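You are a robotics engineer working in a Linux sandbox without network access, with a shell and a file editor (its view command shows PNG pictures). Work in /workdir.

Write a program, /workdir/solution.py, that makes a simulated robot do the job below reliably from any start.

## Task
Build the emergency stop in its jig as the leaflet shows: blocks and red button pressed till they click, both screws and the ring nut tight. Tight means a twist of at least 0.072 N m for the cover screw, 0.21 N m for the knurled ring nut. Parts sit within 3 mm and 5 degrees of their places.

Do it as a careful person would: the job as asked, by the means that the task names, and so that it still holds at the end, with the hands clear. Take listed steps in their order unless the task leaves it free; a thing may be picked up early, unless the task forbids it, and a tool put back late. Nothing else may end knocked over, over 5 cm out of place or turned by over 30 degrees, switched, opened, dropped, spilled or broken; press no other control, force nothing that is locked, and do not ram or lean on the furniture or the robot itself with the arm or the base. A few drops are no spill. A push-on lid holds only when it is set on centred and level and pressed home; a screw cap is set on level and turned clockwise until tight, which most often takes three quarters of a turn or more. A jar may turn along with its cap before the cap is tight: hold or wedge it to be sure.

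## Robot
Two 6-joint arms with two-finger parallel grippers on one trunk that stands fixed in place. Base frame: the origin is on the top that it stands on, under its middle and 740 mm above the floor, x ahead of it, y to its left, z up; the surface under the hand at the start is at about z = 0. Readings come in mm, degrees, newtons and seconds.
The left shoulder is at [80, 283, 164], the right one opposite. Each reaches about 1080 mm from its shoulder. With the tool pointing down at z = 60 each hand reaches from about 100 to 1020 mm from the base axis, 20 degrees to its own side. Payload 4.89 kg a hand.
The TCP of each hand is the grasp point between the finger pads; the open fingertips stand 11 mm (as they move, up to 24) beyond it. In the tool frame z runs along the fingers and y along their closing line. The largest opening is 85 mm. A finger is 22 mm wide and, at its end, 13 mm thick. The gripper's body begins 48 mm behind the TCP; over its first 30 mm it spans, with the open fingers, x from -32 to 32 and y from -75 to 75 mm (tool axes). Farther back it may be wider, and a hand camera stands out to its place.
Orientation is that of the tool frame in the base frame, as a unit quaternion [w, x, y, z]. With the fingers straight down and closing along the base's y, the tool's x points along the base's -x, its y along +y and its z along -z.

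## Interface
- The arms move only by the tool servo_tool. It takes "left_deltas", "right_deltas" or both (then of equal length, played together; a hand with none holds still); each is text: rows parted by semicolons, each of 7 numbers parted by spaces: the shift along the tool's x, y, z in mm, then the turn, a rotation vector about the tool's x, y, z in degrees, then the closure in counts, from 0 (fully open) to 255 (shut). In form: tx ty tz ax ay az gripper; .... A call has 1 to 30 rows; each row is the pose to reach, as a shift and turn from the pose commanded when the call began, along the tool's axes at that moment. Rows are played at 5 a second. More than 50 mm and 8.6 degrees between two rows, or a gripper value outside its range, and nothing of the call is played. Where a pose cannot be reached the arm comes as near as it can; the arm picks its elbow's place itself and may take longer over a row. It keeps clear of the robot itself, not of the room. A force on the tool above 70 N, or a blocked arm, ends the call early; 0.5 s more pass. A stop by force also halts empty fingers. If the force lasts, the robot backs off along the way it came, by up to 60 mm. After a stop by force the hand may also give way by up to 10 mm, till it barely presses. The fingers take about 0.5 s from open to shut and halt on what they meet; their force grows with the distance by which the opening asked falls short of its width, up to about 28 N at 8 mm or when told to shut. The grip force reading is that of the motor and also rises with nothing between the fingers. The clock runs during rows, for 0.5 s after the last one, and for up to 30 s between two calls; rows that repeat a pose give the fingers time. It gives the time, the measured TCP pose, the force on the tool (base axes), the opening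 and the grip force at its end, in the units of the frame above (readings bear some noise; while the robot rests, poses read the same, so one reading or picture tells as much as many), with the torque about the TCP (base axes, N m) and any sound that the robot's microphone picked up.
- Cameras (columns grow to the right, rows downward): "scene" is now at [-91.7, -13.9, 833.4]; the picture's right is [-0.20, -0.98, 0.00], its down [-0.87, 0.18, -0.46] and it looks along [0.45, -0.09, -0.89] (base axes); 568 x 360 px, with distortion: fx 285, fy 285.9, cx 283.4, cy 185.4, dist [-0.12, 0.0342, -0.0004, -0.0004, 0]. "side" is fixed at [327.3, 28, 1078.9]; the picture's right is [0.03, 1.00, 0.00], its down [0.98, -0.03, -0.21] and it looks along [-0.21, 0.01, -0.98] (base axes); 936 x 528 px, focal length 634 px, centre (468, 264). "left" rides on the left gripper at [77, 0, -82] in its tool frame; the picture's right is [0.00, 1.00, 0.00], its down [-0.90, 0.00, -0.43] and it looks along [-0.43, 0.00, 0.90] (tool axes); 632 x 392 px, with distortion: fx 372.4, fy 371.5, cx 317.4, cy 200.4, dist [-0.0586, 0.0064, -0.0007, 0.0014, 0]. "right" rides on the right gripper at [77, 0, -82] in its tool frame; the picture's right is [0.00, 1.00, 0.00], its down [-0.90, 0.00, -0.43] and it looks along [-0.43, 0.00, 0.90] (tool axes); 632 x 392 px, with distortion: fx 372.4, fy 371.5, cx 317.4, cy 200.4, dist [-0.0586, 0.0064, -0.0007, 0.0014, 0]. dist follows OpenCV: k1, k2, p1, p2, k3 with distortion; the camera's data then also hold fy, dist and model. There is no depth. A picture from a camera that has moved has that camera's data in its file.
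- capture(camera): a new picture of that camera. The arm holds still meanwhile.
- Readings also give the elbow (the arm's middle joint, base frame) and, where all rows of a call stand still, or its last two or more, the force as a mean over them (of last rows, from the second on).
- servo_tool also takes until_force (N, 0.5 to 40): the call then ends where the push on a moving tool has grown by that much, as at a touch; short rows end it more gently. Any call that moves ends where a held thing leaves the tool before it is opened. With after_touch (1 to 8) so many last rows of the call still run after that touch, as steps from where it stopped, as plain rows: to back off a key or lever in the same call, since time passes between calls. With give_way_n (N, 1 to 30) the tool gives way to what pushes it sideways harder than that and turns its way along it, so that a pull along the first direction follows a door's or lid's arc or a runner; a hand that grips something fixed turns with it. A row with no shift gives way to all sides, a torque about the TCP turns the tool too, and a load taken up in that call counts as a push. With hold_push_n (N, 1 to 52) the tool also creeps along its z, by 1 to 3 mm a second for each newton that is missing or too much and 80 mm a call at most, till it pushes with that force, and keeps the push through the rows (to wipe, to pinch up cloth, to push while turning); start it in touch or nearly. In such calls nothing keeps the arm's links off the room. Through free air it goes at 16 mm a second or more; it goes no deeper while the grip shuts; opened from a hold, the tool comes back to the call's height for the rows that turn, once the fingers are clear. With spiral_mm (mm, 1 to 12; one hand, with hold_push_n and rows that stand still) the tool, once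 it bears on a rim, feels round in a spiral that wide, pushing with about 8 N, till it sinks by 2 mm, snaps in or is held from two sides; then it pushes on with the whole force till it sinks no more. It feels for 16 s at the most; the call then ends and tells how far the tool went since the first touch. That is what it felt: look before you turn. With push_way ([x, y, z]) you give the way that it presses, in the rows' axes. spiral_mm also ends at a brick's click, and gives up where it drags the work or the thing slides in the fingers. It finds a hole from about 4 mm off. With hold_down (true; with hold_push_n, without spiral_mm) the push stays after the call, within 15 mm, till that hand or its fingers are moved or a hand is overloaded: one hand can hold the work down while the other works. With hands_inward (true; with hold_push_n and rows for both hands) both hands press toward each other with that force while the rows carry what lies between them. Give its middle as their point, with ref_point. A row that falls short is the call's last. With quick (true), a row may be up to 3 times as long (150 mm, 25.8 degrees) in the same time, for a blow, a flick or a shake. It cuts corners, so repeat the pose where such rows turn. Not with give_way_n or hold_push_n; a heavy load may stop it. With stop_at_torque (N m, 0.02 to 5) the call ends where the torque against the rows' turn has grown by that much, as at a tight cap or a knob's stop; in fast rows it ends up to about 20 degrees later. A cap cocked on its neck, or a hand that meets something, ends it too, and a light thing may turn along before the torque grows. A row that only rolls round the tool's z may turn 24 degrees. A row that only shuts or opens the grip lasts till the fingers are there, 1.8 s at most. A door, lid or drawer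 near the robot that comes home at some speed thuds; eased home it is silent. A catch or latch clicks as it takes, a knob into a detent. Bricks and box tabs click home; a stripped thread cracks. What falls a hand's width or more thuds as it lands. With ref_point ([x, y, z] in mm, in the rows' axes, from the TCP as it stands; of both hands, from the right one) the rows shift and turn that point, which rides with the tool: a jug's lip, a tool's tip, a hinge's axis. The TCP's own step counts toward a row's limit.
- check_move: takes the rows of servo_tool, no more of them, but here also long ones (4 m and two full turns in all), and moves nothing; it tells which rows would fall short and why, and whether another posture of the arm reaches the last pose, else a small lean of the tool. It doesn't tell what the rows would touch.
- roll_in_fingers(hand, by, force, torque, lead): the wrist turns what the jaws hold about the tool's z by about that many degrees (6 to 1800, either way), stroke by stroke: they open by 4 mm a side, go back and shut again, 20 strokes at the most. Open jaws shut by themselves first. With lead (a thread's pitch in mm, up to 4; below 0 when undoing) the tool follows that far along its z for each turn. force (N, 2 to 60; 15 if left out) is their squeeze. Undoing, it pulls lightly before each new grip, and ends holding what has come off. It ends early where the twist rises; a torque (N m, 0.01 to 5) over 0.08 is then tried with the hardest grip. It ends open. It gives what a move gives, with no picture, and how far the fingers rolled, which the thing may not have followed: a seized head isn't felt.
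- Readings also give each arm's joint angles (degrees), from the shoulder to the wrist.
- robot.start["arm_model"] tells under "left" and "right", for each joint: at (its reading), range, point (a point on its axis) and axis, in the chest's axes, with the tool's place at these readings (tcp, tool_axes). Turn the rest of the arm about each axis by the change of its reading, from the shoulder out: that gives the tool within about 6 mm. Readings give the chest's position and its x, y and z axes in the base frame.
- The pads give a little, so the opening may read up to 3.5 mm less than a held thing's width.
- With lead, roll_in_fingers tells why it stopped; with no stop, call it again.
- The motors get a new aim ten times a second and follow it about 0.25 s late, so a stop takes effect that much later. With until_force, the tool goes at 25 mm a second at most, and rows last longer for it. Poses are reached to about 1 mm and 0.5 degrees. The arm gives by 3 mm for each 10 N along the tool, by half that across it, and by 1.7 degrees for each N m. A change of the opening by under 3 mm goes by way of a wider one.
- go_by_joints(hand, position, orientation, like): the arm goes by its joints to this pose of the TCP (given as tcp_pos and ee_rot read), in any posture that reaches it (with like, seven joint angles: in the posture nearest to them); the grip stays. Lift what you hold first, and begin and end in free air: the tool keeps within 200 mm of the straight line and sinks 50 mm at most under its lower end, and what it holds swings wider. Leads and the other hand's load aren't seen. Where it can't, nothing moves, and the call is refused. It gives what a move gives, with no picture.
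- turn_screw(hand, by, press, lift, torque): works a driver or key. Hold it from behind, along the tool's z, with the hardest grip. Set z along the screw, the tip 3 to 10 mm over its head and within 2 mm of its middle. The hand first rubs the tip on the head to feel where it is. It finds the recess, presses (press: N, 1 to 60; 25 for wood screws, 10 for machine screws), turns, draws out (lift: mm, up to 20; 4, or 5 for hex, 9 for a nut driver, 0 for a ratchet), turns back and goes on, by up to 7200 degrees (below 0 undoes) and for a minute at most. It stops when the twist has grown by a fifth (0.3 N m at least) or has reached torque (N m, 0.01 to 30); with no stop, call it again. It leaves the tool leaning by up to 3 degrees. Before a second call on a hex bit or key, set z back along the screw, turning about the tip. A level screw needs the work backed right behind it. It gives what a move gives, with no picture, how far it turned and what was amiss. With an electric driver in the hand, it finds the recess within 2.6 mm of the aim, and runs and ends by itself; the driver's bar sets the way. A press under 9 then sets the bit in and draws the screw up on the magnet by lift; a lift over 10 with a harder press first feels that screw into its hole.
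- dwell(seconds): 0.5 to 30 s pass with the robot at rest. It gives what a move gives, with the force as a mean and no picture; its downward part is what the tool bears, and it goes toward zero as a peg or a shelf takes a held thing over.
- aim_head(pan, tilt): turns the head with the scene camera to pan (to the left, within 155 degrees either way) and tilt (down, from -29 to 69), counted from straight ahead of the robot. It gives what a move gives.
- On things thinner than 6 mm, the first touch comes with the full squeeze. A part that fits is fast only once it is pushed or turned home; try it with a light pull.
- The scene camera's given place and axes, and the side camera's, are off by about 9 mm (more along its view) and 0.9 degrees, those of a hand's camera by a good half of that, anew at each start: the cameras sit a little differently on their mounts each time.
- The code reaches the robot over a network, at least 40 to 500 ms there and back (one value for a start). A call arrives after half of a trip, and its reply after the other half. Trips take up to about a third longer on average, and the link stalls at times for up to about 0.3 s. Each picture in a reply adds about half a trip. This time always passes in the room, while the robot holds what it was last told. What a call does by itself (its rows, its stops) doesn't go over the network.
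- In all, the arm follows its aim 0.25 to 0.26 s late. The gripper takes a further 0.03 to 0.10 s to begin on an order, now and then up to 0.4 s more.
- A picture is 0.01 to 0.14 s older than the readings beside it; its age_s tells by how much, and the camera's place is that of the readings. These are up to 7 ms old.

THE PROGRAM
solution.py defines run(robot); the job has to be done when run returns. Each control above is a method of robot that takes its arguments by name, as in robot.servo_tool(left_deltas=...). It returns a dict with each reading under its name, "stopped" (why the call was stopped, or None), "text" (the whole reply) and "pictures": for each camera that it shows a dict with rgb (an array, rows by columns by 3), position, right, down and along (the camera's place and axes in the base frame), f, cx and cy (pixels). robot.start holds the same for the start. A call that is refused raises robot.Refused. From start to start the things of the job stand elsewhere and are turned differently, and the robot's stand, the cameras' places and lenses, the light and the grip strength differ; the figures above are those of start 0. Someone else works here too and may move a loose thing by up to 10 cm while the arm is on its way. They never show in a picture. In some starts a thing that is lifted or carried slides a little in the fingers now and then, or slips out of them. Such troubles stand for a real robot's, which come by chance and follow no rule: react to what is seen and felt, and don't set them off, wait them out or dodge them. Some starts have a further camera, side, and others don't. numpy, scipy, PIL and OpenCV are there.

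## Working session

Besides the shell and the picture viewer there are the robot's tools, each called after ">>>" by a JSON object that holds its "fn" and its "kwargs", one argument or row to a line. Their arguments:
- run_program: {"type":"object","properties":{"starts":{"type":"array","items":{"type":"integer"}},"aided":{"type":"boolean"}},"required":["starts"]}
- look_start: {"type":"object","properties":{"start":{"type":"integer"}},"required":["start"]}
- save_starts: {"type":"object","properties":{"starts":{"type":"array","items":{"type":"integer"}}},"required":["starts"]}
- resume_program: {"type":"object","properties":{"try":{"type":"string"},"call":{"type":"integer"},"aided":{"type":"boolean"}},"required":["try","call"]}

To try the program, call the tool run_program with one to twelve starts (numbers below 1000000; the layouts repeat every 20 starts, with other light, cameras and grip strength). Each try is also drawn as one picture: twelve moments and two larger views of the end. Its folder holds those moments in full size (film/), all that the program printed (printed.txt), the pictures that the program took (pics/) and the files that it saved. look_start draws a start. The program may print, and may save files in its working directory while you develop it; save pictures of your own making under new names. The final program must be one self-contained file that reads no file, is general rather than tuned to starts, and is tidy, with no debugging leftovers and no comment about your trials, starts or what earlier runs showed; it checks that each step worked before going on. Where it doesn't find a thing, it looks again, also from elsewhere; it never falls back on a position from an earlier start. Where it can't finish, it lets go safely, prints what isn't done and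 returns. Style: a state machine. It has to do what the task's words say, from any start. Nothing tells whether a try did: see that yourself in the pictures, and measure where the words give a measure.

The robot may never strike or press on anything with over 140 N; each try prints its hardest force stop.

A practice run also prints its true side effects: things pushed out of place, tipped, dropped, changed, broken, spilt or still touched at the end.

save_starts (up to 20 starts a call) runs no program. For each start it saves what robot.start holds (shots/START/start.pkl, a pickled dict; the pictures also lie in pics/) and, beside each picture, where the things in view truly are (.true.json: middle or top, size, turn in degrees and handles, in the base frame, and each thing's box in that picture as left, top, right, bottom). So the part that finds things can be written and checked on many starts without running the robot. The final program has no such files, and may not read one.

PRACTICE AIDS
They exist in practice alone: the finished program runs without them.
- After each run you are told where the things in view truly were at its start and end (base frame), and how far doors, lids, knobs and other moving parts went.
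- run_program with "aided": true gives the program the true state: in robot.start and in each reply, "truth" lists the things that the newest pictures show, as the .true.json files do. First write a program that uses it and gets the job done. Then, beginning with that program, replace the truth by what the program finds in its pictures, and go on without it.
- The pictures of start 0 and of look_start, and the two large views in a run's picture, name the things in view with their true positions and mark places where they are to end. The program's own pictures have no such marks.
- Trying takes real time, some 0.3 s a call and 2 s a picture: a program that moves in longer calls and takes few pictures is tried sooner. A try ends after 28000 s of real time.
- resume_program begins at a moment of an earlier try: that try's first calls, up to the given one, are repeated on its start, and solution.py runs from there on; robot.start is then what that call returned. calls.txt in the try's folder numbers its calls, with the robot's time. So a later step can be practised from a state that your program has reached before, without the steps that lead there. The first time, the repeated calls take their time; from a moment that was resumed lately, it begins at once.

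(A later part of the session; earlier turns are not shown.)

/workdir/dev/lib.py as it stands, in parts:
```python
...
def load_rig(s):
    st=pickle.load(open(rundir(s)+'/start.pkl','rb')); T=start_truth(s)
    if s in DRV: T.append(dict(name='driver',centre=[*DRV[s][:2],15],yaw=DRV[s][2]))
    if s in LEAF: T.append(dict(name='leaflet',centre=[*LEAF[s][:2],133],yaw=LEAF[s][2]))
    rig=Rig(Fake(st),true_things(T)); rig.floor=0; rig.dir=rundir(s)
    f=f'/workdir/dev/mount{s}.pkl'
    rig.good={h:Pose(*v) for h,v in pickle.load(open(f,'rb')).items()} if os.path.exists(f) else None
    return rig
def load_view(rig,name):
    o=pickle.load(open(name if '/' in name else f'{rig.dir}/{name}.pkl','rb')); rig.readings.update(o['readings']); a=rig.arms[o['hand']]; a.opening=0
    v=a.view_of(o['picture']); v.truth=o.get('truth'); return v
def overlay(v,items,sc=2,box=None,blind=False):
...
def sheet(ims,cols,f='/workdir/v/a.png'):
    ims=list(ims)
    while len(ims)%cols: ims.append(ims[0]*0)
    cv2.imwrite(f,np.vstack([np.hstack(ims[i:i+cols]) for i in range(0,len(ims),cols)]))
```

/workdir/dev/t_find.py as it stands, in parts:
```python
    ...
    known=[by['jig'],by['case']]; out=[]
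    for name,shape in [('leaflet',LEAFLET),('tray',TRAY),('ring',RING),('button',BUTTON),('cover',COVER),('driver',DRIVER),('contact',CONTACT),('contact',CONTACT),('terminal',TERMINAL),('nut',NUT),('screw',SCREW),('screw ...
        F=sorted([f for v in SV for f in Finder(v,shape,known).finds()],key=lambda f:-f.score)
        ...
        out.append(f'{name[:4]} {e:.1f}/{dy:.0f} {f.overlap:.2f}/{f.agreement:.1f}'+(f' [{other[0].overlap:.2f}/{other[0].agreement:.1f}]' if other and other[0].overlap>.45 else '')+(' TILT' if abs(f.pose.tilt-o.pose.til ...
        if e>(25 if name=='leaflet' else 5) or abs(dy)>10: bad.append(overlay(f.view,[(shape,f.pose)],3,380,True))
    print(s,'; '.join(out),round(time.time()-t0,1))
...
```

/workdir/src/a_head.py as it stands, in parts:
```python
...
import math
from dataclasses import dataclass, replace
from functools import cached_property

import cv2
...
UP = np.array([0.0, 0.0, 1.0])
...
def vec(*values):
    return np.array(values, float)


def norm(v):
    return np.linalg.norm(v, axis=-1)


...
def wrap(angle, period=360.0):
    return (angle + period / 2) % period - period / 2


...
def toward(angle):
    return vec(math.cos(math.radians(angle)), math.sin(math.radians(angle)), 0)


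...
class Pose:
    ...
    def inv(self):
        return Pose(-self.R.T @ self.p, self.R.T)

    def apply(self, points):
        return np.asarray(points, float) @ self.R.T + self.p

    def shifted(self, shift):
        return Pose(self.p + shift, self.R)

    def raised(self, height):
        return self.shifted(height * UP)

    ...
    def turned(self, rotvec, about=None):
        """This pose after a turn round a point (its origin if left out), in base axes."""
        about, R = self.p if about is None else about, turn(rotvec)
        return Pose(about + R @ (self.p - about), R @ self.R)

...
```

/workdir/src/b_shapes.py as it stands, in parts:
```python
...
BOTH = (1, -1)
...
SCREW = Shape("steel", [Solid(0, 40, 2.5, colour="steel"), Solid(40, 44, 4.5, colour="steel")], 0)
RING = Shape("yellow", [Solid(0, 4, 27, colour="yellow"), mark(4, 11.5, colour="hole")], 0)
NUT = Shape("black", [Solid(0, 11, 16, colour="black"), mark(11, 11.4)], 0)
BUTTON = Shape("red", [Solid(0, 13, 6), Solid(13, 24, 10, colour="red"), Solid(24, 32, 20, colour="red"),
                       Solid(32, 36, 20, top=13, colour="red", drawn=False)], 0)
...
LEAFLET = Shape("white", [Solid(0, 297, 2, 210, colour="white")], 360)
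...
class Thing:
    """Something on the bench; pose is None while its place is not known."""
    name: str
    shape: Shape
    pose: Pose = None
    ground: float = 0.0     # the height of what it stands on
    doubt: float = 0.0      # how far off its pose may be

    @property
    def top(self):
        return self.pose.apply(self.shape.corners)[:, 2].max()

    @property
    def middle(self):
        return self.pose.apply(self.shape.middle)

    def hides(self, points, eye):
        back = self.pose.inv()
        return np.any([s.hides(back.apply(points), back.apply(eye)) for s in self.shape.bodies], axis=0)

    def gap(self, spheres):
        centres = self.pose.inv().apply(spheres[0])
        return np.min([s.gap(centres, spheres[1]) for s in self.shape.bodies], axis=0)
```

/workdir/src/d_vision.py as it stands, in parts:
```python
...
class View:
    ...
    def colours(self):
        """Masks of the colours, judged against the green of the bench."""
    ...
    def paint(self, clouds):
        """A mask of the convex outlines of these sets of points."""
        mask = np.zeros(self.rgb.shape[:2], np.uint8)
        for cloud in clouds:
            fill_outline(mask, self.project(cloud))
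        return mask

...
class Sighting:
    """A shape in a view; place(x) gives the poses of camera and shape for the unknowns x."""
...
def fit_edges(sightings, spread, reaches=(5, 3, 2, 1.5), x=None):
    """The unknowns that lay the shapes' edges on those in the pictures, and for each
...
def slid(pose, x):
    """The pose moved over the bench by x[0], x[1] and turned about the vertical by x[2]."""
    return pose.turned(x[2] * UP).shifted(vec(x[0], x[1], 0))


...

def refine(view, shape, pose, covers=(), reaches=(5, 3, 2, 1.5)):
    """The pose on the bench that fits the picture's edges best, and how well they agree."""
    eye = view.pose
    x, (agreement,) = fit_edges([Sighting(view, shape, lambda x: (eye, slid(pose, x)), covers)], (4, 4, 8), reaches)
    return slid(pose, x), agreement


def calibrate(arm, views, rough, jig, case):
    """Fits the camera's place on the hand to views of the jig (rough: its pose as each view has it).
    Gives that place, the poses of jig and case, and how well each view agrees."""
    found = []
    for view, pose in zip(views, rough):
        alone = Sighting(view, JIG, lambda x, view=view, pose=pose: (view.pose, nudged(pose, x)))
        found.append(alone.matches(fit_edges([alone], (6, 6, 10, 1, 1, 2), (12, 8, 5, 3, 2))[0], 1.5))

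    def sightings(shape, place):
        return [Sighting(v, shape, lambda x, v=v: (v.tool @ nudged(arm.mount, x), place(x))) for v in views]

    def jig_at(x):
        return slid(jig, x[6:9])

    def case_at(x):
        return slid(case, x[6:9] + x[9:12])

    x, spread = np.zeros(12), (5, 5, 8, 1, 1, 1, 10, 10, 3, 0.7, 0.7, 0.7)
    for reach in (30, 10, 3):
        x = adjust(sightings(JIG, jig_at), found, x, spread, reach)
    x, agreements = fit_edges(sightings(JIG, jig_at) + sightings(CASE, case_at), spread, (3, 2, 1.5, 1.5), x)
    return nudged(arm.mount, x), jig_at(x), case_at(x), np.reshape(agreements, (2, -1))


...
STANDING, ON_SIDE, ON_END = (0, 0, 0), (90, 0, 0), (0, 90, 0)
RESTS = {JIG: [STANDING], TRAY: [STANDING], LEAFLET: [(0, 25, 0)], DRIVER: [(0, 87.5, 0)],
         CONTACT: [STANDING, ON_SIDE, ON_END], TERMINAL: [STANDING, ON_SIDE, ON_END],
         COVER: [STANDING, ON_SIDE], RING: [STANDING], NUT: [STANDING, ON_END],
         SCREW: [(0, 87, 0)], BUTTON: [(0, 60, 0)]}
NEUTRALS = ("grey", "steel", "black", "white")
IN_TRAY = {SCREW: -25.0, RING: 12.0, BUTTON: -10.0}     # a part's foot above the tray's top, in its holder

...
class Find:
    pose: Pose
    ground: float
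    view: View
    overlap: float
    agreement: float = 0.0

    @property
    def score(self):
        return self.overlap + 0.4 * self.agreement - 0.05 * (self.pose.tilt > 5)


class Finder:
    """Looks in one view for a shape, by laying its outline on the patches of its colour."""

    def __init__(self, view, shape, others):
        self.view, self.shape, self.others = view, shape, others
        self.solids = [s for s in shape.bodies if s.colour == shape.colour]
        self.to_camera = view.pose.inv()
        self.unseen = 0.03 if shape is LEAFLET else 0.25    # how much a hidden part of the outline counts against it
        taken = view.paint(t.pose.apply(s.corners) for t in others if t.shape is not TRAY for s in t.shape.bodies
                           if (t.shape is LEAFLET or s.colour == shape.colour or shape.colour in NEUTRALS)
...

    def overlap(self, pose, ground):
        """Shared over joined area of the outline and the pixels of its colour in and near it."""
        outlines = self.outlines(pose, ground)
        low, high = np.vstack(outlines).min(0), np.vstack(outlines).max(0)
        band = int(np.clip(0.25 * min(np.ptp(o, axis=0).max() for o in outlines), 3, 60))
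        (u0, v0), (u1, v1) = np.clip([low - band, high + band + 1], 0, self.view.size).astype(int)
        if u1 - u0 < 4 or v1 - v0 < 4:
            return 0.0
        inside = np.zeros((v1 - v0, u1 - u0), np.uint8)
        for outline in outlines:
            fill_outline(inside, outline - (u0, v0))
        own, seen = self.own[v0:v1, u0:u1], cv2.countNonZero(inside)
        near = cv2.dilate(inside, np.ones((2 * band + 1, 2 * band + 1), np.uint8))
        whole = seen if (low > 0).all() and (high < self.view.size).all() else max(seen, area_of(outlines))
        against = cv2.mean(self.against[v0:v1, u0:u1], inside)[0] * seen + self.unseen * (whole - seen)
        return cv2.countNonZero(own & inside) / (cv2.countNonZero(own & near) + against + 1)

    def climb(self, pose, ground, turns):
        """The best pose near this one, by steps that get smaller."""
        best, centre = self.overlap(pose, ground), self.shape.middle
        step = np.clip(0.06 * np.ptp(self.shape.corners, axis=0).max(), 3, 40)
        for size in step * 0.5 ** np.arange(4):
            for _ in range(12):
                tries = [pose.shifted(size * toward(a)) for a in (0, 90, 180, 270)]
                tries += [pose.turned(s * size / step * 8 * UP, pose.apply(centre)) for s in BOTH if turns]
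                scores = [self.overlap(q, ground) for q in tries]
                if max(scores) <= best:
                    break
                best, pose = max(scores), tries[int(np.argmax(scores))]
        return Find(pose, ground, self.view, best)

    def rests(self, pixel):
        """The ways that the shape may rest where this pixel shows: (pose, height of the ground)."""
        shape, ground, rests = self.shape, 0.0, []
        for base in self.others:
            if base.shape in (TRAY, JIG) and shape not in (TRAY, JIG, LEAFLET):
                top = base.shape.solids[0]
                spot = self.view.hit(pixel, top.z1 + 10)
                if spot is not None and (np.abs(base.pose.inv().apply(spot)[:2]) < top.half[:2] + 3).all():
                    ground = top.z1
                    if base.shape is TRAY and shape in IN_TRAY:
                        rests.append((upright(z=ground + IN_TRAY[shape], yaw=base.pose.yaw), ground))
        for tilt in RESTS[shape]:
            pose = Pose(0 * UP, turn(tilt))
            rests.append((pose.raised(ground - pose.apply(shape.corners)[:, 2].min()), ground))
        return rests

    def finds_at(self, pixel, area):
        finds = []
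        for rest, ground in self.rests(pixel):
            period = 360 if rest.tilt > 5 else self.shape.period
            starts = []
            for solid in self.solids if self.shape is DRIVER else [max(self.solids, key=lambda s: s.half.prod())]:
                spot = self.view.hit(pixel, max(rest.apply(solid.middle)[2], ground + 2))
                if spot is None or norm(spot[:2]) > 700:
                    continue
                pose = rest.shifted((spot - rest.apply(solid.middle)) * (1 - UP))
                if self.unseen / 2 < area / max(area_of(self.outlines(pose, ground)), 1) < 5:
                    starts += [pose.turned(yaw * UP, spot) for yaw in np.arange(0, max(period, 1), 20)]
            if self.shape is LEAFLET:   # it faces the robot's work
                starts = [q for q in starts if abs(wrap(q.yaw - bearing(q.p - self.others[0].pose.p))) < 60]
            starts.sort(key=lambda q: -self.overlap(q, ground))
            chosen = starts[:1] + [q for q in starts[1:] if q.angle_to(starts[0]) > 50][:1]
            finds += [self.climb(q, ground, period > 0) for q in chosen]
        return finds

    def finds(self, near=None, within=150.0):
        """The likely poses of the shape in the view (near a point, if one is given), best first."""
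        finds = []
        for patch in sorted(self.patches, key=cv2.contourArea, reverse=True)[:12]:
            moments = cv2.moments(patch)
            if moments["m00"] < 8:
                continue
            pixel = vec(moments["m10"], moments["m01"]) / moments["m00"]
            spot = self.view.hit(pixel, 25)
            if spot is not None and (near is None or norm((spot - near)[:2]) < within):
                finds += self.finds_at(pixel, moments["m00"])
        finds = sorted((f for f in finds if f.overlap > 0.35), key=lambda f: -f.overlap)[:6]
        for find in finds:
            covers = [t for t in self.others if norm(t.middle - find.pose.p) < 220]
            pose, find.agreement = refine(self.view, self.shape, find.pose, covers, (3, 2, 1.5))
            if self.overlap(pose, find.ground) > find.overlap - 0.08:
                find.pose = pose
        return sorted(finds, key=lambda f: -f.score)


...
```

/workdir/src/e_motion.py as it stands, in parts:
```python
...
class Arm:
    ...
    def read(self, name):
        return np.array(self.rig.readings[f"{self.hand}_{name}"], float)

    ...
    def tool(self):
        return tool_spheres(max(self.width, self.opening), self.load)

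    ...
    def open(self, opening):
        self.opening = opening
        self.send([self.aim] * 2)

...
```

```bash
cd /workdir && cut -c1-230 runs/021_start6/log.txt | head -70; sed -n '/^def run/,$p' runs/021_start6/solution.py | head -40; sed -n '/^def run/,$p' runs/020_start6/solution.py | head -30
```

```text
 t 482.4 [130.1, 99.0, 256.0] yaw -89.9 tilt [ 0.7 -4.4] F [-0.2, -0.1, 0.8] T [-0.01, 0.01, -0.04] w 33.5 gf 30.9 
touch t 485.4 [129.6, 99.4, 248.9] yaw -89.9 tilt [ 0.7 -4.5] F [-0.7, -0.1, 0.4] T [-0.01, 0.04, 0.01] w 32.7 gf 28.0 stopped in row 10 (left hand): the force on the tool changed by as much as was asked; the commanded pose now li
press t 486.6 [129.0, 98.9, 249.1] yaw -90.0 tilt [ 0.9 -4.5] F [-0.2, -0.3, 7.9] T [0.11, -0.09, 0.01] w 32.7 gf 28.6 
4 [129.4, 99.5, 248.8] 0.02 [0.0, 0.4, 8.6] [0.06, 0.08, 0.02] 32.7 [92.0] [-90.0] [([129.0, 95.0, 167.0], -91.0, 87)] 
8 [129.7, 98.3, 248.6] 0.038 [-1.0, 0.0, 7.4] [0.09, 0.11, 0.06] 32.7 [92.0] [-90.0] [([129.0, 95.0, 167.0], -96.0, 87)] 
12 [129.4, 98.3, 248.6] 0.083 [-0.6, 0.4, 8.0] [0.07, 0.1, 0.06] 32.7 [87.0] [-90.0] [([129.0, 95.0, 167.0], -99.0, 87)] 
16 [129.4, 98.8, 248.6] 0.103 [-0.4, 0.0, 8.0] [0.0, 0.1, 0.12] 32.7 [84.0] [-90.0] [([129.0, 95.0, 167.0], -103.0, 87)] 
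20 [129.4, 98.3, 248.8] 0.143 [-1.7, 1.0, 7.6] [0.14, 0.23, 0.12] 32.7 [80.0] [-90.0] [([128.0, 95.0, 167.0], -108.0, 87)] 
24 [129.5, 98.8, 248.5] 0.167 [-1.2, 0.1, 7.6] [0.04, 0.07, 0.16] 32.7 [76.0] [-90.0] [([128.0, 95.0, 167.0], -112.0, 87)] 
28 [129.4, 98.7, 248.5] 0.19 [-1.0, 1.1, 7.5] [0.12, 0.09, 0.16] 32.7 [72.0] [-90.0] [([128.0, 95.0, 167.0], -116.0, 87)] 
32 [129.6, 99.3, 248.6] 0.198 [0.5, -0.8, 6.8] [-0.05, 0.06, 0.15] 32.7 [68.0] [-90.0] [([128.0, 96.0, 167.0], -119.0, 87)] 
36 [129.4, 99.0, 248.5] 0.222 [-0.8, 0.2, 8.0] [0.1, 0.07, 0.2] 32.5 [64.0] [-90.0] [([128.0, 96.0, 167.0], -124.0, 87)] 
40 [129.9, 98.7, 248.8] 0.253 [-0.9, 0.9, 8.5] [0.07, 0.1, 0.25] 32.5 [60.0] [-90.0] [([128.0, 96.0, 167.0], -132.0, 87)] 
def run(robot):
    b=B(robot); h='right'; g='left'; b.grip[g]=255; b.grip[h]=0
    tip=np.array([14.5,-2.3,182]); S=np.array([130,99,68.])
    def RR(yaw):
        R=down(yaw); a=R@tip/np.linalg.norm(tip); ax=np.cross(a,[0,0,-1]); return rot(ax,math.degrees(math.asin(np.linalg.norm(ax))))@R
    R=RR(-90); b.fine(g,S+[0,0,6]-R@tip,R); b.show(g); b.cap(g,'k0')
    b.move(g,S+[0,0,-8]-R@tip,R,step=1,until_force=3); b.show(g,'touch'); b.cap(g,'k1')
    p=cmdpose(b,g)[0]+[0,0,-3]
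    b.move(g,p,R); b.show(g,'press')
    for i in range(1,41):
        R=RR(-90-4*i); b.move(g,p,R); T=[b.last[g+'_wrist_torque'][2]]
        for k in range(5): o=b.upd(robot.dwell(seconds=.5)); T.append(o[g+'_wrist_torque'][2])
        if i%4==0: b.cap(g,f'm{i//4}')
        log(i*4,b.last[g+'_tcp_pos'],round(np.mean(T),3),o[g+'_contact_force'],o[g+'_wrist_torque'],o[g+'_width'],[t[1] for t in truth(o,'cover screw')],[t[1] for t in truth(o,'switch cover')],drv(o),extra(o))
        if abs(np.mean(T))>.25: break
def run(robot):
    b=B(robot); h='right'; g='left'; b.grip[g]=255; b.grip[h]=0
    b.fine(g,[132.3,84.5,257],down(-90))
    for i,tq in enumerate((.05,.08,.12,.16)):
        o=b.upd(robot.turn_screw(hand=g,by=360,press=10,lift=4,torque=tq)); reset(b,g); b.show(g,f'turn {tq}'); log({k:v for k,v in o.items() if not k.startswith(('left','right','truth','text','pict','chest'))})
        o=b.cap(g,f'k{i}'); b.cap('scene');log(drv(o),truth(o,'cover screw'),truth(b.last,'cover screw'))
```

```bash
cd /workdir && python3 - <<'EOF'
import re
def sub(f,a,b,n=1):
    s=open(f).read(); assert s.count(a)>=1,(f,a); open(f,'w').write(s.replace(a,b) if n==0 else s.replace(a,b,n))
# head
sub('src/a_head.py','from dataclasses import dataclass, replace\n','from dataclasses import dataclass, replace\nfrom enum import Enum\n')
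# shapes
sub('src/b_shapes.py','''    doubt: float = 0.0      # how far off its pose may be
''','''    doubt: float = 0.0      # how far off its pose may be
    trail: np.ndarray = None    # where to look for it first
''')
# vision: overlap as areas, climb as a function
sub('src/d_vision.py','''    def overlap(self, pose, ground):
        """Shared over joined area of the outline and the pixels of its colour in and near it."""
''','''    def overlap(self, pose, ground):
        shared, joined = self.areas(pose, ground)
        return shared / joined

    def areas(self, pose, ground):
        """The shared and the joined area of the outline and the pixels of its colour in and near it."""
''')
sub('src/d_vision.py','''            return 0.0
        inside''','''            return 0.0, 1.0
        inside''')
sub('src/d_vision.py','return cv2.countNonZero(own & inside) / (cv2.countNonZero(own & near) + against + 1)','return cv2.countNonZero(own & inside), cv2.countNonZero(own & near) + against + 1')
s=open('src/d_vision.py').read()
a=s.index('    def climb(self, pose, ground, turns):'); b=s.index('    def rests(self, pixel):')
s=s[:a]+s[b:]
s=s.replace('''class Finder:
''','''def climb(shape, pose, score):
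    """The best pose on the bench near this one, by steps that get smaller, and its score."""
    best, turns = score(pose), shape.period > 0 or pose.tilt > 5
    step = np.clip(0.06 * np.ptp(shape.corners, axis=0).max(), 3, 40)
    for size in step * 0.5 ** np.arange(4):
        for _ in range(12):
            tries = [pose.shifted(size * toward(a)) for a in (0, 90, 180, 270)]
            tries += [pose.turned(s * size / step * 8 * UP, pose.apply(shape.middle)) for s in BOTH if turns]
            scores = [score(q) for q in tries]
            if max(scores) <= best:
                break
            best, pose = max(scores), tries[int(np.argmax(scores))]
    return pose, best


class Finder:
''')
s=s.replace('''            finds += [self.climb(q, ground, period > 0) for q in chosen]
''','''            finds += [Find(*climb(self.shape, q, lambda q: self.overlap(q, ground)), ground) for q in chosen]
''')
s=s.replace('''    pose: Pose
    ground: float
    view: View
    overlap: float
    agreement''','''    pose: Pose
    overlap: float
    ground: float
    agreement''')
s=s.replace('''            pose, find.agreement = refine(self.view, self.shape, find.pose, covers, (3, 2, 1.5))
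''','''            pose, find.agreement = refine(self.view, self.shape, find.pose, covers)
''')
a=s.index('def refine('); b=s.index('def calibrate(')
s=s[:a]+'''def best_fit(sighting, spread, starts, reaches=(3, 2, 1.5)):
    """Fits from one start after another, till the edges agree well; gives the best unknowns and agreement."""
    best = None, -1.0
    for start in starts:
        x, (agreement,) = fit_edges([sighting], spread, reaches, np.array(start, float))
        if agreement > best[1] + 0.03:
            best = x, agreement
        if agreement > 0.7:
            break
    return best


def refine(view, shape, pose, covers=()):
    """The pose on the bench that fits the picture's edges best, and how well they agree."""
    eye = view.pose
    starts = [0 * UP] + [norm(eye.p - pose.p) / 60 * toward(pose.yaw + a) for a in (0, 180, 90, 270)]
    x, agreement = best_fit(Sighting(view, shape, lambda x: (eye, slid(pose, x)), covers), (4, 4, 8), starts)
    return slid(pose, x), agreement


def fit_held(view, shape, pose):
    """The pose in the tool frame of a thing that may have slid or swung between the pads, and its agreement."""
    def held(x):
        return pose.turned(x[3:], vec(0, 0, 15)).shifted(x[:3])

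    sighting = Sighting(view, shape, lambda x: (view.arm.mount, held(x)))
    x, agreement = best_fit(sighting, (0.7, 0.3, 0.7, 0.5, 1, 0.5), [np.zeros(6)])
    if agreement < 0.7:
        down = -view.tool.R[2] * (1, 0, 1)
        starts = [(*(slide * down), 0, swung, 0) for swung in (0, 4, -4, 9, -9) for slide in (0, 2.5, 5, 8, 12)]
        other = best_fit(sighting, (3, 0.3, 8, 0.5, 8, 0.5), starts, (4, 3, 2, 1.5))
        if other[1] > agreement + 0.1:
            x, agreement = other
    return held(x), agreement


'''+s[b:]
s+='''

def find_leaflet(views, jig):
    """The pose of the standing leaflet, of which each view may show only a part, or None."""
    finders = [Finder(view, LEAFLET, [jig]) for view in views]

    def overlap(pose):
        shared, joined = np.sum([finder.areas(pose, 0.0) for finder in finders], axis=0)
        return shared / joined

    fits = [climb(LEAFLET, find.pose, overlap) for finder in finders for find in finder.finds()[:1]]
    return max(fits, key=lambda fit: fit[1])[0] if fits else None
'''
open('src/d_vision.py','w').write(s)
EOF
cat > dev/t_leaf.py <<'EOF'
exec(open('/workdir/dev/lib.py').read())
ims=[]
for s in map(int,sys.argv[1:]):
    rig=load_rig(s); by={t.name:t for t in rig.things}; t0=time.time()
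    for h,a in rig.arms.items(): a.mount=rig.good[h]
    SV=[load_view(rig,n) for n in('sl180','sr180','sl0','sr0')]
    p=find_leaflet(SV,by['jig'])
    print(s,np.round(by['leaflet'].pose.inv().apply(p.p)) if 'leaflet' in by and p else p and p.p,round(wrap(p.yaw-by['leaflet'].pose.yaw)) if 'leaflet' in by and p else p and p.yaw,round(time.time()-t0,1),end=' | ')
EOF
export OMP_NUM_THREADS=1 OPENBLAS_NUM_THREADS=1; sed -i 's/bad.append(overlay(f.view,/bad.append(overlay(SV[0],/' dev/t_find.py; sed -i "s/for name,shape in \[('leaflet',LEAFLET),/known+=[t for t in truth if t.name=='leaflet']\n    for name,shape in [/; s/,('screw',SCREW),('screw',SCREW)\]/]/" dev/t_find.py; (python3 dev/t_leaf.py $(seq 0 19) > /tmp/leaf.txt 2>&1 &) ; time python3 dev/t_find.py $(seq 0 19); cat /tmp/leaf.txt
```

```text
0 tray 1.9/0 0.95/0.8; ring 1.6/0 0.98/1.0; butt 1.9/0 0.91/0.8 [0.82/0.5]; cove 0.7/0 0.95/1.0 [0.82/0.4]; driv 4.5/-0 0.86/0.5 [0.74/0.3]; cont 2.6/2 0.93/1.0; cont 1.7/-0 0.91/0.9; term 2.7/-1 0.97/0.7; nut 1.5/0 0.85/0.8 21.3
1 tray 0.3/-0 0.95/0.7; ring 0.6/0 0.98/1.0; butt 0.1/0 0.90/0.9 [0.88/0.4]; cove 1.4/-0 0.98/0.9 [0.86/0.5]; driv 4.5/-0 0.86/0.6 [0.74/0.3]; cont 1.0/2 0.96/0.9; cont 0.9/1 0.95/0.9; term 0.9/-1 0.94/0.7; nut 0.9/0 0.84/0.8 20.6
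2 tray 0.5/0 0.96/0.9; ring 0.4/0 0.97/1.0; butt 0.7/0 0.93/0.9 [0.89/0.5]; cove 1.7/0 0.98/0.8 [0.69/0.7]; driv 2.7/1 0.86/0.5 [0.71/0.4]; cont 1.5/-2 0.94/0.9; cont 1.4/-1 0.92/0.9; term 0.8/0 0.97/0.9; nut 0.4/0 0.87/0.8 [0.56/0.4] 14.0
3 tray 1.2/-0 0.95/0.7; ring 12.6/0 0.97/1.0; butt 1.1/0 0.89/0.8 [0.85/0.5]; cove 0.8/1 0.95/0.9 [0.82/0.2]; driv 0.9/0 0.81/0.6 [0.73/0.3]; cont 1.2/-1 0.91/0.9; cont 2.3/-0 0.89/0.9; term 1.1/-0 0.93/0.6; nut 0.6/0 0.83/0.8 12.7
4 tray 0.9/-0 0.95/0.8; ring 0.4/0 0.98/1.0; butt 1.2/0 0.91/0.8 [0.88/0.4]; cove 0.7/-1 0.98/0.9 [0.82/0.4]; driv 4.5/0 0.85/0.5 [0.76/0.4]; cont 1.8/-3 0.95/0.9; cont 1.3/-1 0.88/0.9; term 2.8/-1 0.93/0.9; nut 1.9/0 0.85/0.9 12.7
5 tray 2.1/0 0.95/0.8; ring 1.7/0 0.97/1.0; butt 1.1/0 0.91/0.8 [0.86/0.5]; cove 2.4/0 0.97/0.9 [0.86/0.4]; driv 2.5/0 0.86/0.5 [0.76/0.3]; cont 1.0/-2 0.93/0.9; cont 1.6/-2 0.93/0.9; term 4.1/1 0.95/0.9; nut 1.4/0 0.88/0.9 12.1
6 tray 1.8/0 0.95/0.8; ring 1.7/0 0.98/1.0; butt 0.7/0 0.87/0.9 [0.87/0.5]; cove 0.8/1 0.97/0.9 [0.84/0.5]; driv 1.3/0 0.84/0.6 [0.74/0.4]; cont 2.0/-2 0.95/0.9; cont 1.0/0 0.90/0.9; term 0.6/-1 0.97/0.8; nut 1.4/0 0.47/0.8 13.6
7 tray 0.4/0 0.95/0.8; ring 12.5/0 0.97/0.9; butt 2.5/0 0.87/0.9 [0.87/0.5]; cove 1.3/0 0.96/0.8 [0.92/0.3]; driv 0.7/0 0.85/0.6 [0.72/0.3]; cont 0.9/1 0.91/0.9; cont 0.6/2 0.92/0.8; term 1.2/1 0.98/0.8; nut 0.4/0 0.85/0.8 10.7
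8 tray 0.5/-0 0.95/0.9; ring 0.7/0 0.95/1.0; butt 0.7/0 0.95/0.9 [0.82/0.4]; cove 0.2/-0 0.98/0.8 [0.83/0.3]; driv 4.1/1 0.86/0.5 [0.73/0.4]; cont 0.5/-0 0.95/0.9; cont 0.7/4 0.96/0.9; term 1.7/-0 0.97/0.8; nut 1.0/0 0.89/0.9 11.6
9 tray 0.5/0 0.95/0.8; ring 0.1/0 0.98/1.0; butt 0.3/0 0.89/0.8 [0.85/0.6]; cove 1.1/-0 0.98/0.8 [0.83/0.4]; driv 1.4/0 0.85/0.6 [0.74/0.4]; cont 0.4/-3 0.94/0.9; cont 0.5/-2 0.91/0.9; term 0.8/1 0.94/0.9; nut 1.4/0 0.84/0.7 14.3
10 tray 1.1/0 0.95/0.9; ring 0.7/0 0.96/1.0; butt 3.0/0 0.85/0.9 [0.87/0.5]; cove 1.0/-0 0.98/0.8 [0.81/0.5]; driv 2.7/-0 0.85/0.6 [0.74/0.4]; cont 2.4/-1 0.94/0.9; cont 1.0/2 0.94/0.9; term 2.5/2 0.95/0.9; nut 1.7/0 0.88/0.8 14.3
11 tray 0.9/0 0.99/0.9; ring 0.7/0 0.97/1.0 [0.63/0.3]; butt 0.8/0 0.94/1.0 [0.92/0.3]; cove 2.1/0 0.98/0.9 [0.85/0.3]; driv 2.5/0 0.84/0.5 [0.73/0.3]; cont 1.5/2 0.94/0.9 [0.91/0.5]; cont 1.4/-3 0.91/0.9 [0.91/0.5]; term 0.9/1 0.95/0.9; nut 0.9/0 0.89/0.8 [0.90/0.6] 14.7
12 tray 1.7/-0 0.95/0.7; ring 1.6/0 0.97/0.9; butt 0.7/0 0.86/0.9 [0.88/0.6]; cove 0.9/-0 0.98/0.8 [0.92/0.4]; driv 2.8/1 0.83/0.6 [0.77/0.3]; cont 0.3/1 0.92/0.9; cont 1.1/-1 0.92/0.9; term 2.9/-0 0.93/0.9; nut 1.7/0 0.83/0.7 14.1
13 tray 0.6/0 0.95/0.7; ring 12.7/0 0.97/1.0; butt 0.6/0 0.90/0.9 [0.85/0.5]; cove 1.3/0 0.94/1.0 [0.83/0.5]; driv 3.3/1 0.85/0.5 [0.75/0.3]; cont 0.9/0 0.94/0.9; cont 1.1/-1 0.91/0.9; term 3.5/-7 0.91/0.9; nut 0.7/0 0.89/0.9 18.5
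14 tray 0.8/0 0.95/0.8; ring 0.6/0 0.96/1.0; butt 0.4/0 0.92/0.8 [0.83/0.5]; cove 0.3/-0 0.96/0.8 [0.87/0.4]; driv 2.8/1 0.83/0.5 [0.76/0.3]; cont 1.2/-0 0.94/1.0; cont 1.2/-1 0.91/0.8; term 0.7/3 0.97/0.7; nut 1.2/0 0.83/0.7 16.5
15 tray 0.5/-0 0.95/0.8; ring 12.6/0 0.97/1.0; butt 0.3/0 0.89/0.8 [0.85/0.5]; cove 0.5/0 0.94/0.9 [0.79/0.4]; driv 0.8/-0 0.79/0.7 [0.76/0.2]; cont 2.6/1 0.93/0.9; cont 0.9/-2 0.93/0.8; term 1.2/-1 0.97/0.8; nut 0.6/0 0.86/0.9 16.1
16 tray 1.6/-0 1.00/0.9; ring 1.4/0 0.96/1.0; butt 1.5/0 0.91/0.9 [0.87/0.5]; cove 2.8/0 0.97/0.9 [0.84/0.4]; driv 5.0/0 0.87/0.5 [0.75/0.4]; cont 2.7/1 0.96/0.9; cont 1.7/1 0.94/1.0; term 1.6/0 0.93/0.9; nut 1.6/0 0.85/0.8 [0.82/0.7] 10.7
17 tray 1.6/0 0.96/0.9; ring 12.2/0 0.97/1.0; butt 0.7/0 0.93/0.9 [0.82/0.6]; cove 0.7/0 0.98/0.7 [0.75/0.5]; driv 3.3/1 0.81/0.6 [0.73/0.5]; cont 0.6/0 0.96/1.0; cont 0.8/3 0.92/0.9; term 1.1/-1 0.96/0.9; nut 1.4/0 0.85/0.8 [0.82/0.5] 9.9
18 tray 0.9/0 0.95/0.7; ring 1.0/0 0.95/0.8; butt 1.3/0 0.85/0.9 [0.79/0.6]; cove 0.5/-1 0.98/0.9 [0.81/0.4]; driv 2.5/0 0.83/0.7 [0.74/0.4]; cont 2.5/-2 0.93/0.9; cont 3.8/-1 0.92/0.9 [0.53/0.0]; term 3.7/-1 0.97/0.9; nut 1.9/0 0.88/0.9 11.7
19 tray 0.6/0 0.95/0.8; ring 0.8/0 0.97/1.0; butt 0.5/0 0.89/0.9 [0.86/0.5]; cove 0.9/0 0.95/1.0 [0.83/0.4]; driv 0.9/1 0.80/0.7 [0.75/0.4]; cont 1.0/1 0.96/0.9; cont 1.0/-2 0.94/0.9; term 0.3/-1 0.96/0.9; nut 1.2/0 0.85/0.8 14.1
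0 [12.  2.  7.] -2 4.0 | 1 [-1. -0.  0.] 1 4.7 | 2 [-2.  0.  0.] 0 4.4 | 3 [-0. -8.  1.] 4 2.8 | 4 [  6. -16.   4.] 6 3.6 | 5 [1. 2. 1.] -2 3.5 | 6 [15.  8.  9.] -9 2.6 | 7 [-361.  363. -183.] -179 3.1 | 8 [-2. -3.  0.] 0 2.3 | 9 [ 7. 14.  4.] -8 7.0 | 10 [  9. -15.   6.] 8 5.0 | 11 [ -76.62 -165.04    0.85] 178.1382512585142 1.4 | 12 [-0. -1.  1.] 0 2.6 | 13 [0. 3. 1.] -2 4.2 | 14 [-1. -0.  0.] 0 1.8 | 15 [28. -7. 15.] 7 2.7 | 16 [-1. -1.  0.] 0 2.7 | 17 [-1.  4.  1.] 0 3.0 | 18 [-0. -6.  1.] 0 2.7 | 19 [ 6. 12.  4.] -6 2.2 | 
real	4m45.646s
user	4m43.778s
sys	0m0.720s
```

```bash
cd /workdir && cat > /tmp/t.py <<'EOF'
exec(open('/workdir/dev/lib.py').read())
ims=[]
for s in (7,15,6):
    rig=load_rig(s); by={t.name:t for t in rig.things}; t0=time.time()
    for h,a in rig.arms.items(): a.mount=rig.good[h]
    SV=[load_view(rig,n) for n in('sl180','sr180','sl0','sr0')]
    p=find_leaflet(SV,by['jig'])
    for v in SV:
        w=v.colours['white']; v.rgb[w]=v.rgb[w]*.6+np.array([0,0,100])
        ims.append(overlay(v,[(LEAFLET,p),(LEAFLET,by['leaflet'].pose)],.75))
sheet(ims,4)
EOF
python3 /tmp/t.py
```

```text
(no output)
```

View /workdir/v/a.png

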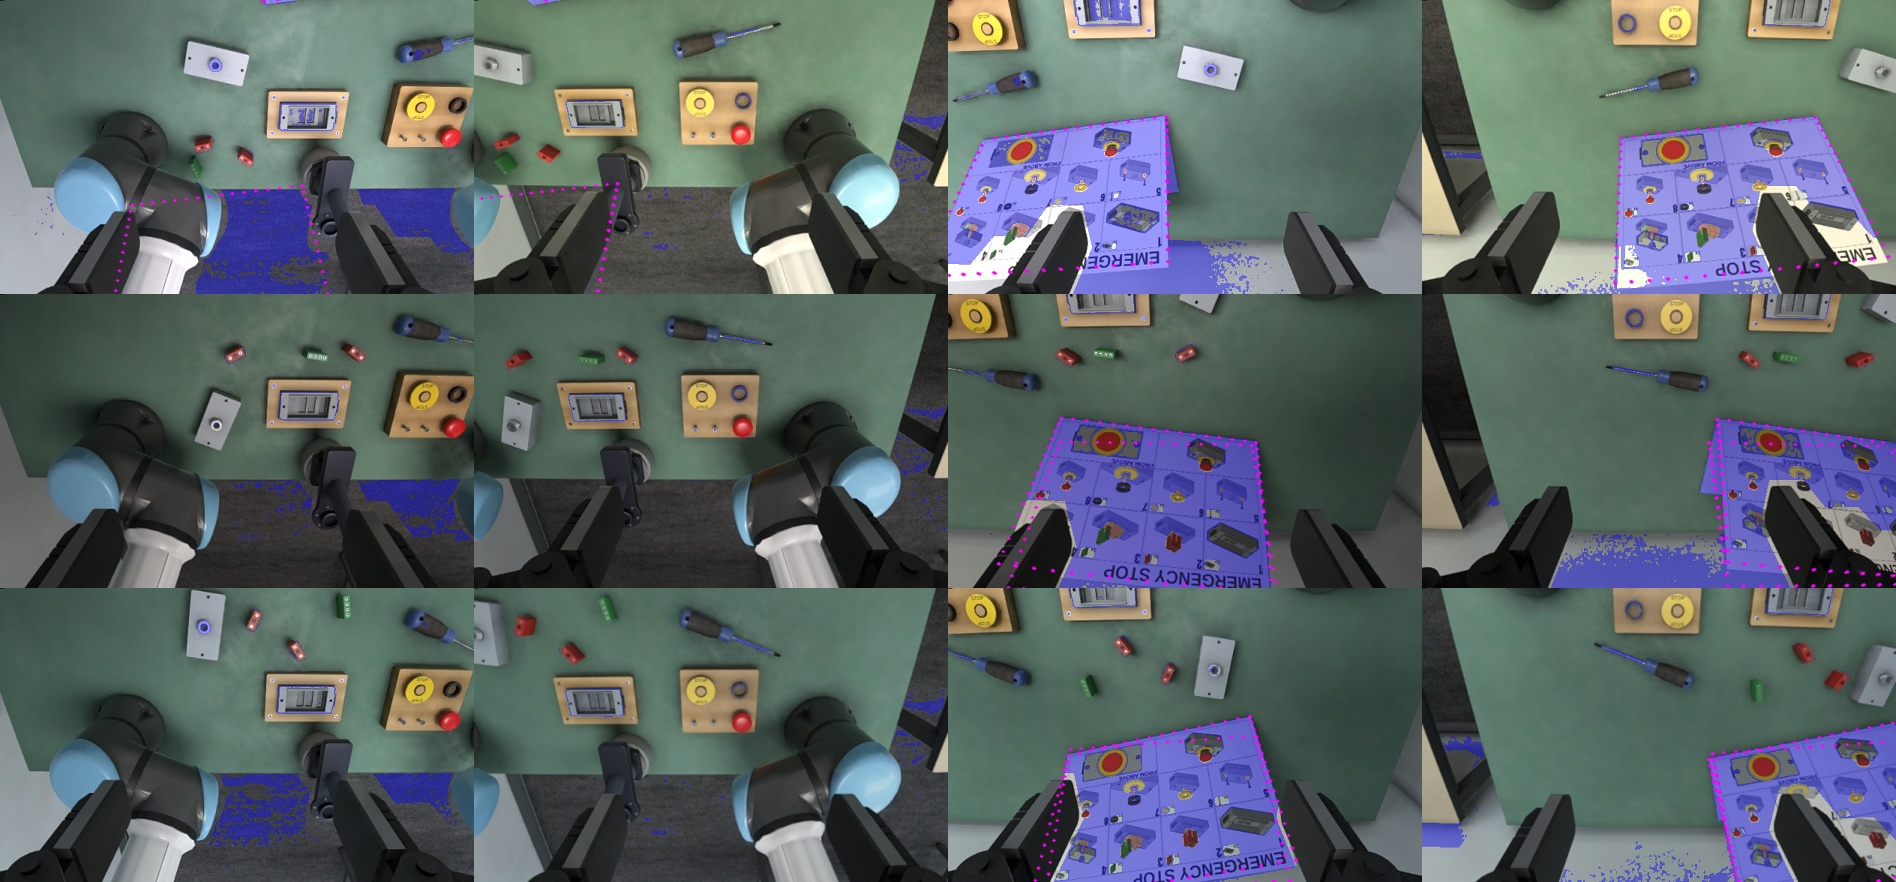

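```bash
cd /workdir && export OMP_NUM_THREADS=1 OPENBLAS_NUM_THREADS=1 && python3 - <<'EOF'
def sub(f,a,b,n=1):
    s=open(f).read(); assert s.count(a)>=1,(f,a); open(f,'w').write(s.replace(a,b) if n==0 else s.replace(a,b,n))
s=open('src/d_vision.py').read()
a=s.index('def find_leaflet(')
s=s[:a]+'''def find_leaflet(views, jig):
    """The pose of the standing leaflet, of which each view may show only a part, or None."""
    finders, fits = [Finder(view, LEAFLET, [jig]) for view in views], []

    def overlap(pose):
        shared, joined = np.sum([finder.areas(pose, 0.0) for finder in finders], axis=0)
        return shared / joined

    def printed(pose):
        return sum((v.paint([pose.apply(LEAFLET.corners)]) & v.colours["yellow"]).sum() for v in views) > 40

    for rough in [find.pose for finder in finders for find in finder.finds()[:2] if printed(find.pose)]:
        sightings = [Sighting(v, LEAFLET, lambda x, v=v: (v.pose, slid(rough, x))) for v in views]
        x, agreements = fit_edges(sightings, (20, 20, 8), (30, 20, 12, 8, 5, 3, 2))
        fits.append((overlap(slid(rough, x)) + 0.5 * max(agreements), slid(rough, x)))
    return max(fits, key=lambda fit: fit[0])[1] if fits else None
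'''
s=s.replace('LEAFLET: [(0, 25, 0)]','LEAFLET: [(0, 26, 0)]')
s=s.replace('''    agreement: float = 0.0

    @property
    def score(self):
        return self.overlap + 0.4 * self.agreement - 0.05 * (self.pose.tilt > 5)
''','''    likely: float           # a bonus for the way of resting
    agreement: float = 0.0

    @property
    def score(self):
        return self.overlap + 0.4 * self.agreement + self.likely
''')
s=s.replace('IN_TRAY = {SCREW: -25.0, RING: 12.0, BUTTON: -10.0}     # a','IN_TRAY = {SCREW: -25.0, RING: 12.0, NUT: 0.0, BUTTON: -10.0}     # a')
s=s.replace('(pose, height of the ground)."""','(pose, height of the ground, bonus)."""')
s=s.replace('yaw=base.pose.yaw), ground))','yaw=base.pose.yaw), ground, 0.1))')
s=s.replace('''            rests.append((pose.raised(ground - pose.apply(shape.corners)[:, 2].min()), ground))
''','''            pose = pose.raised(ground - pose.apply(shape.corners)[:, 2].min())
            rests.append((pose, ground, 0.0 if tilt == RESTS[shape][0] else -0.05))
''')
s=s.replace('for rest, ground in self.rests(pixel):','for rest, ground, likely in self.rests(pixel):')
s=s.replace('lambda q: self.overlap(q, ground)), ground) for q in chosen]','lambda q: self.overlap(q, ground)), ground, likely) for q in chosen]')
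s=s.replace('key=lambda f: -f.overlap)[:6]','key=lambda f: -f.overlap - f.likely)[:6]')
open('src/d_vision.py','w').write(s)
EOF
python3 dev/t_leaf.py $(seq 0 19)
```

```text
0 [-0.  1.  1.] 0 2.6 | 1 [-1. -1.  0.] 1 3.8 | 2 [-1. -2.  1.] 0 3.6 | 3 [-1.  1.  1.] 0 2.7 | 4 [-2. -1.  0.] 0 2.4 | 5 [ 0. -1.  1.] 0 2.7 | 6 [-1. -1.  0.] 0 2.5 | 7 [-1. -1.  1.] 1 2.5 | 8 [-1.  0.  0.] 0 1.9 | 9 [-1.  0.  0.] 0 4.3 | 10 [-1. -0.  1.] 0 3.9 | 11 [ -76.47 -176.96    0.88] 179.06472826408876 1.1 | 12 [ 1. -1.  1.] 0 2.4 | 13 [-1.  0.  1.] 0 3.7 | 14 [-2. -0. -0.] 0 1.7 | 15 [-2. -2.  0.] 0 2.5 | 16 [-1. -1.  0.] 0 2.6 | 17 [-1. -1.  1.] 0 3.2 | 18 [-1. -1.  1.] 0 2.3 | 19 [-1.  0.  0.] 0 2.4 | 
```

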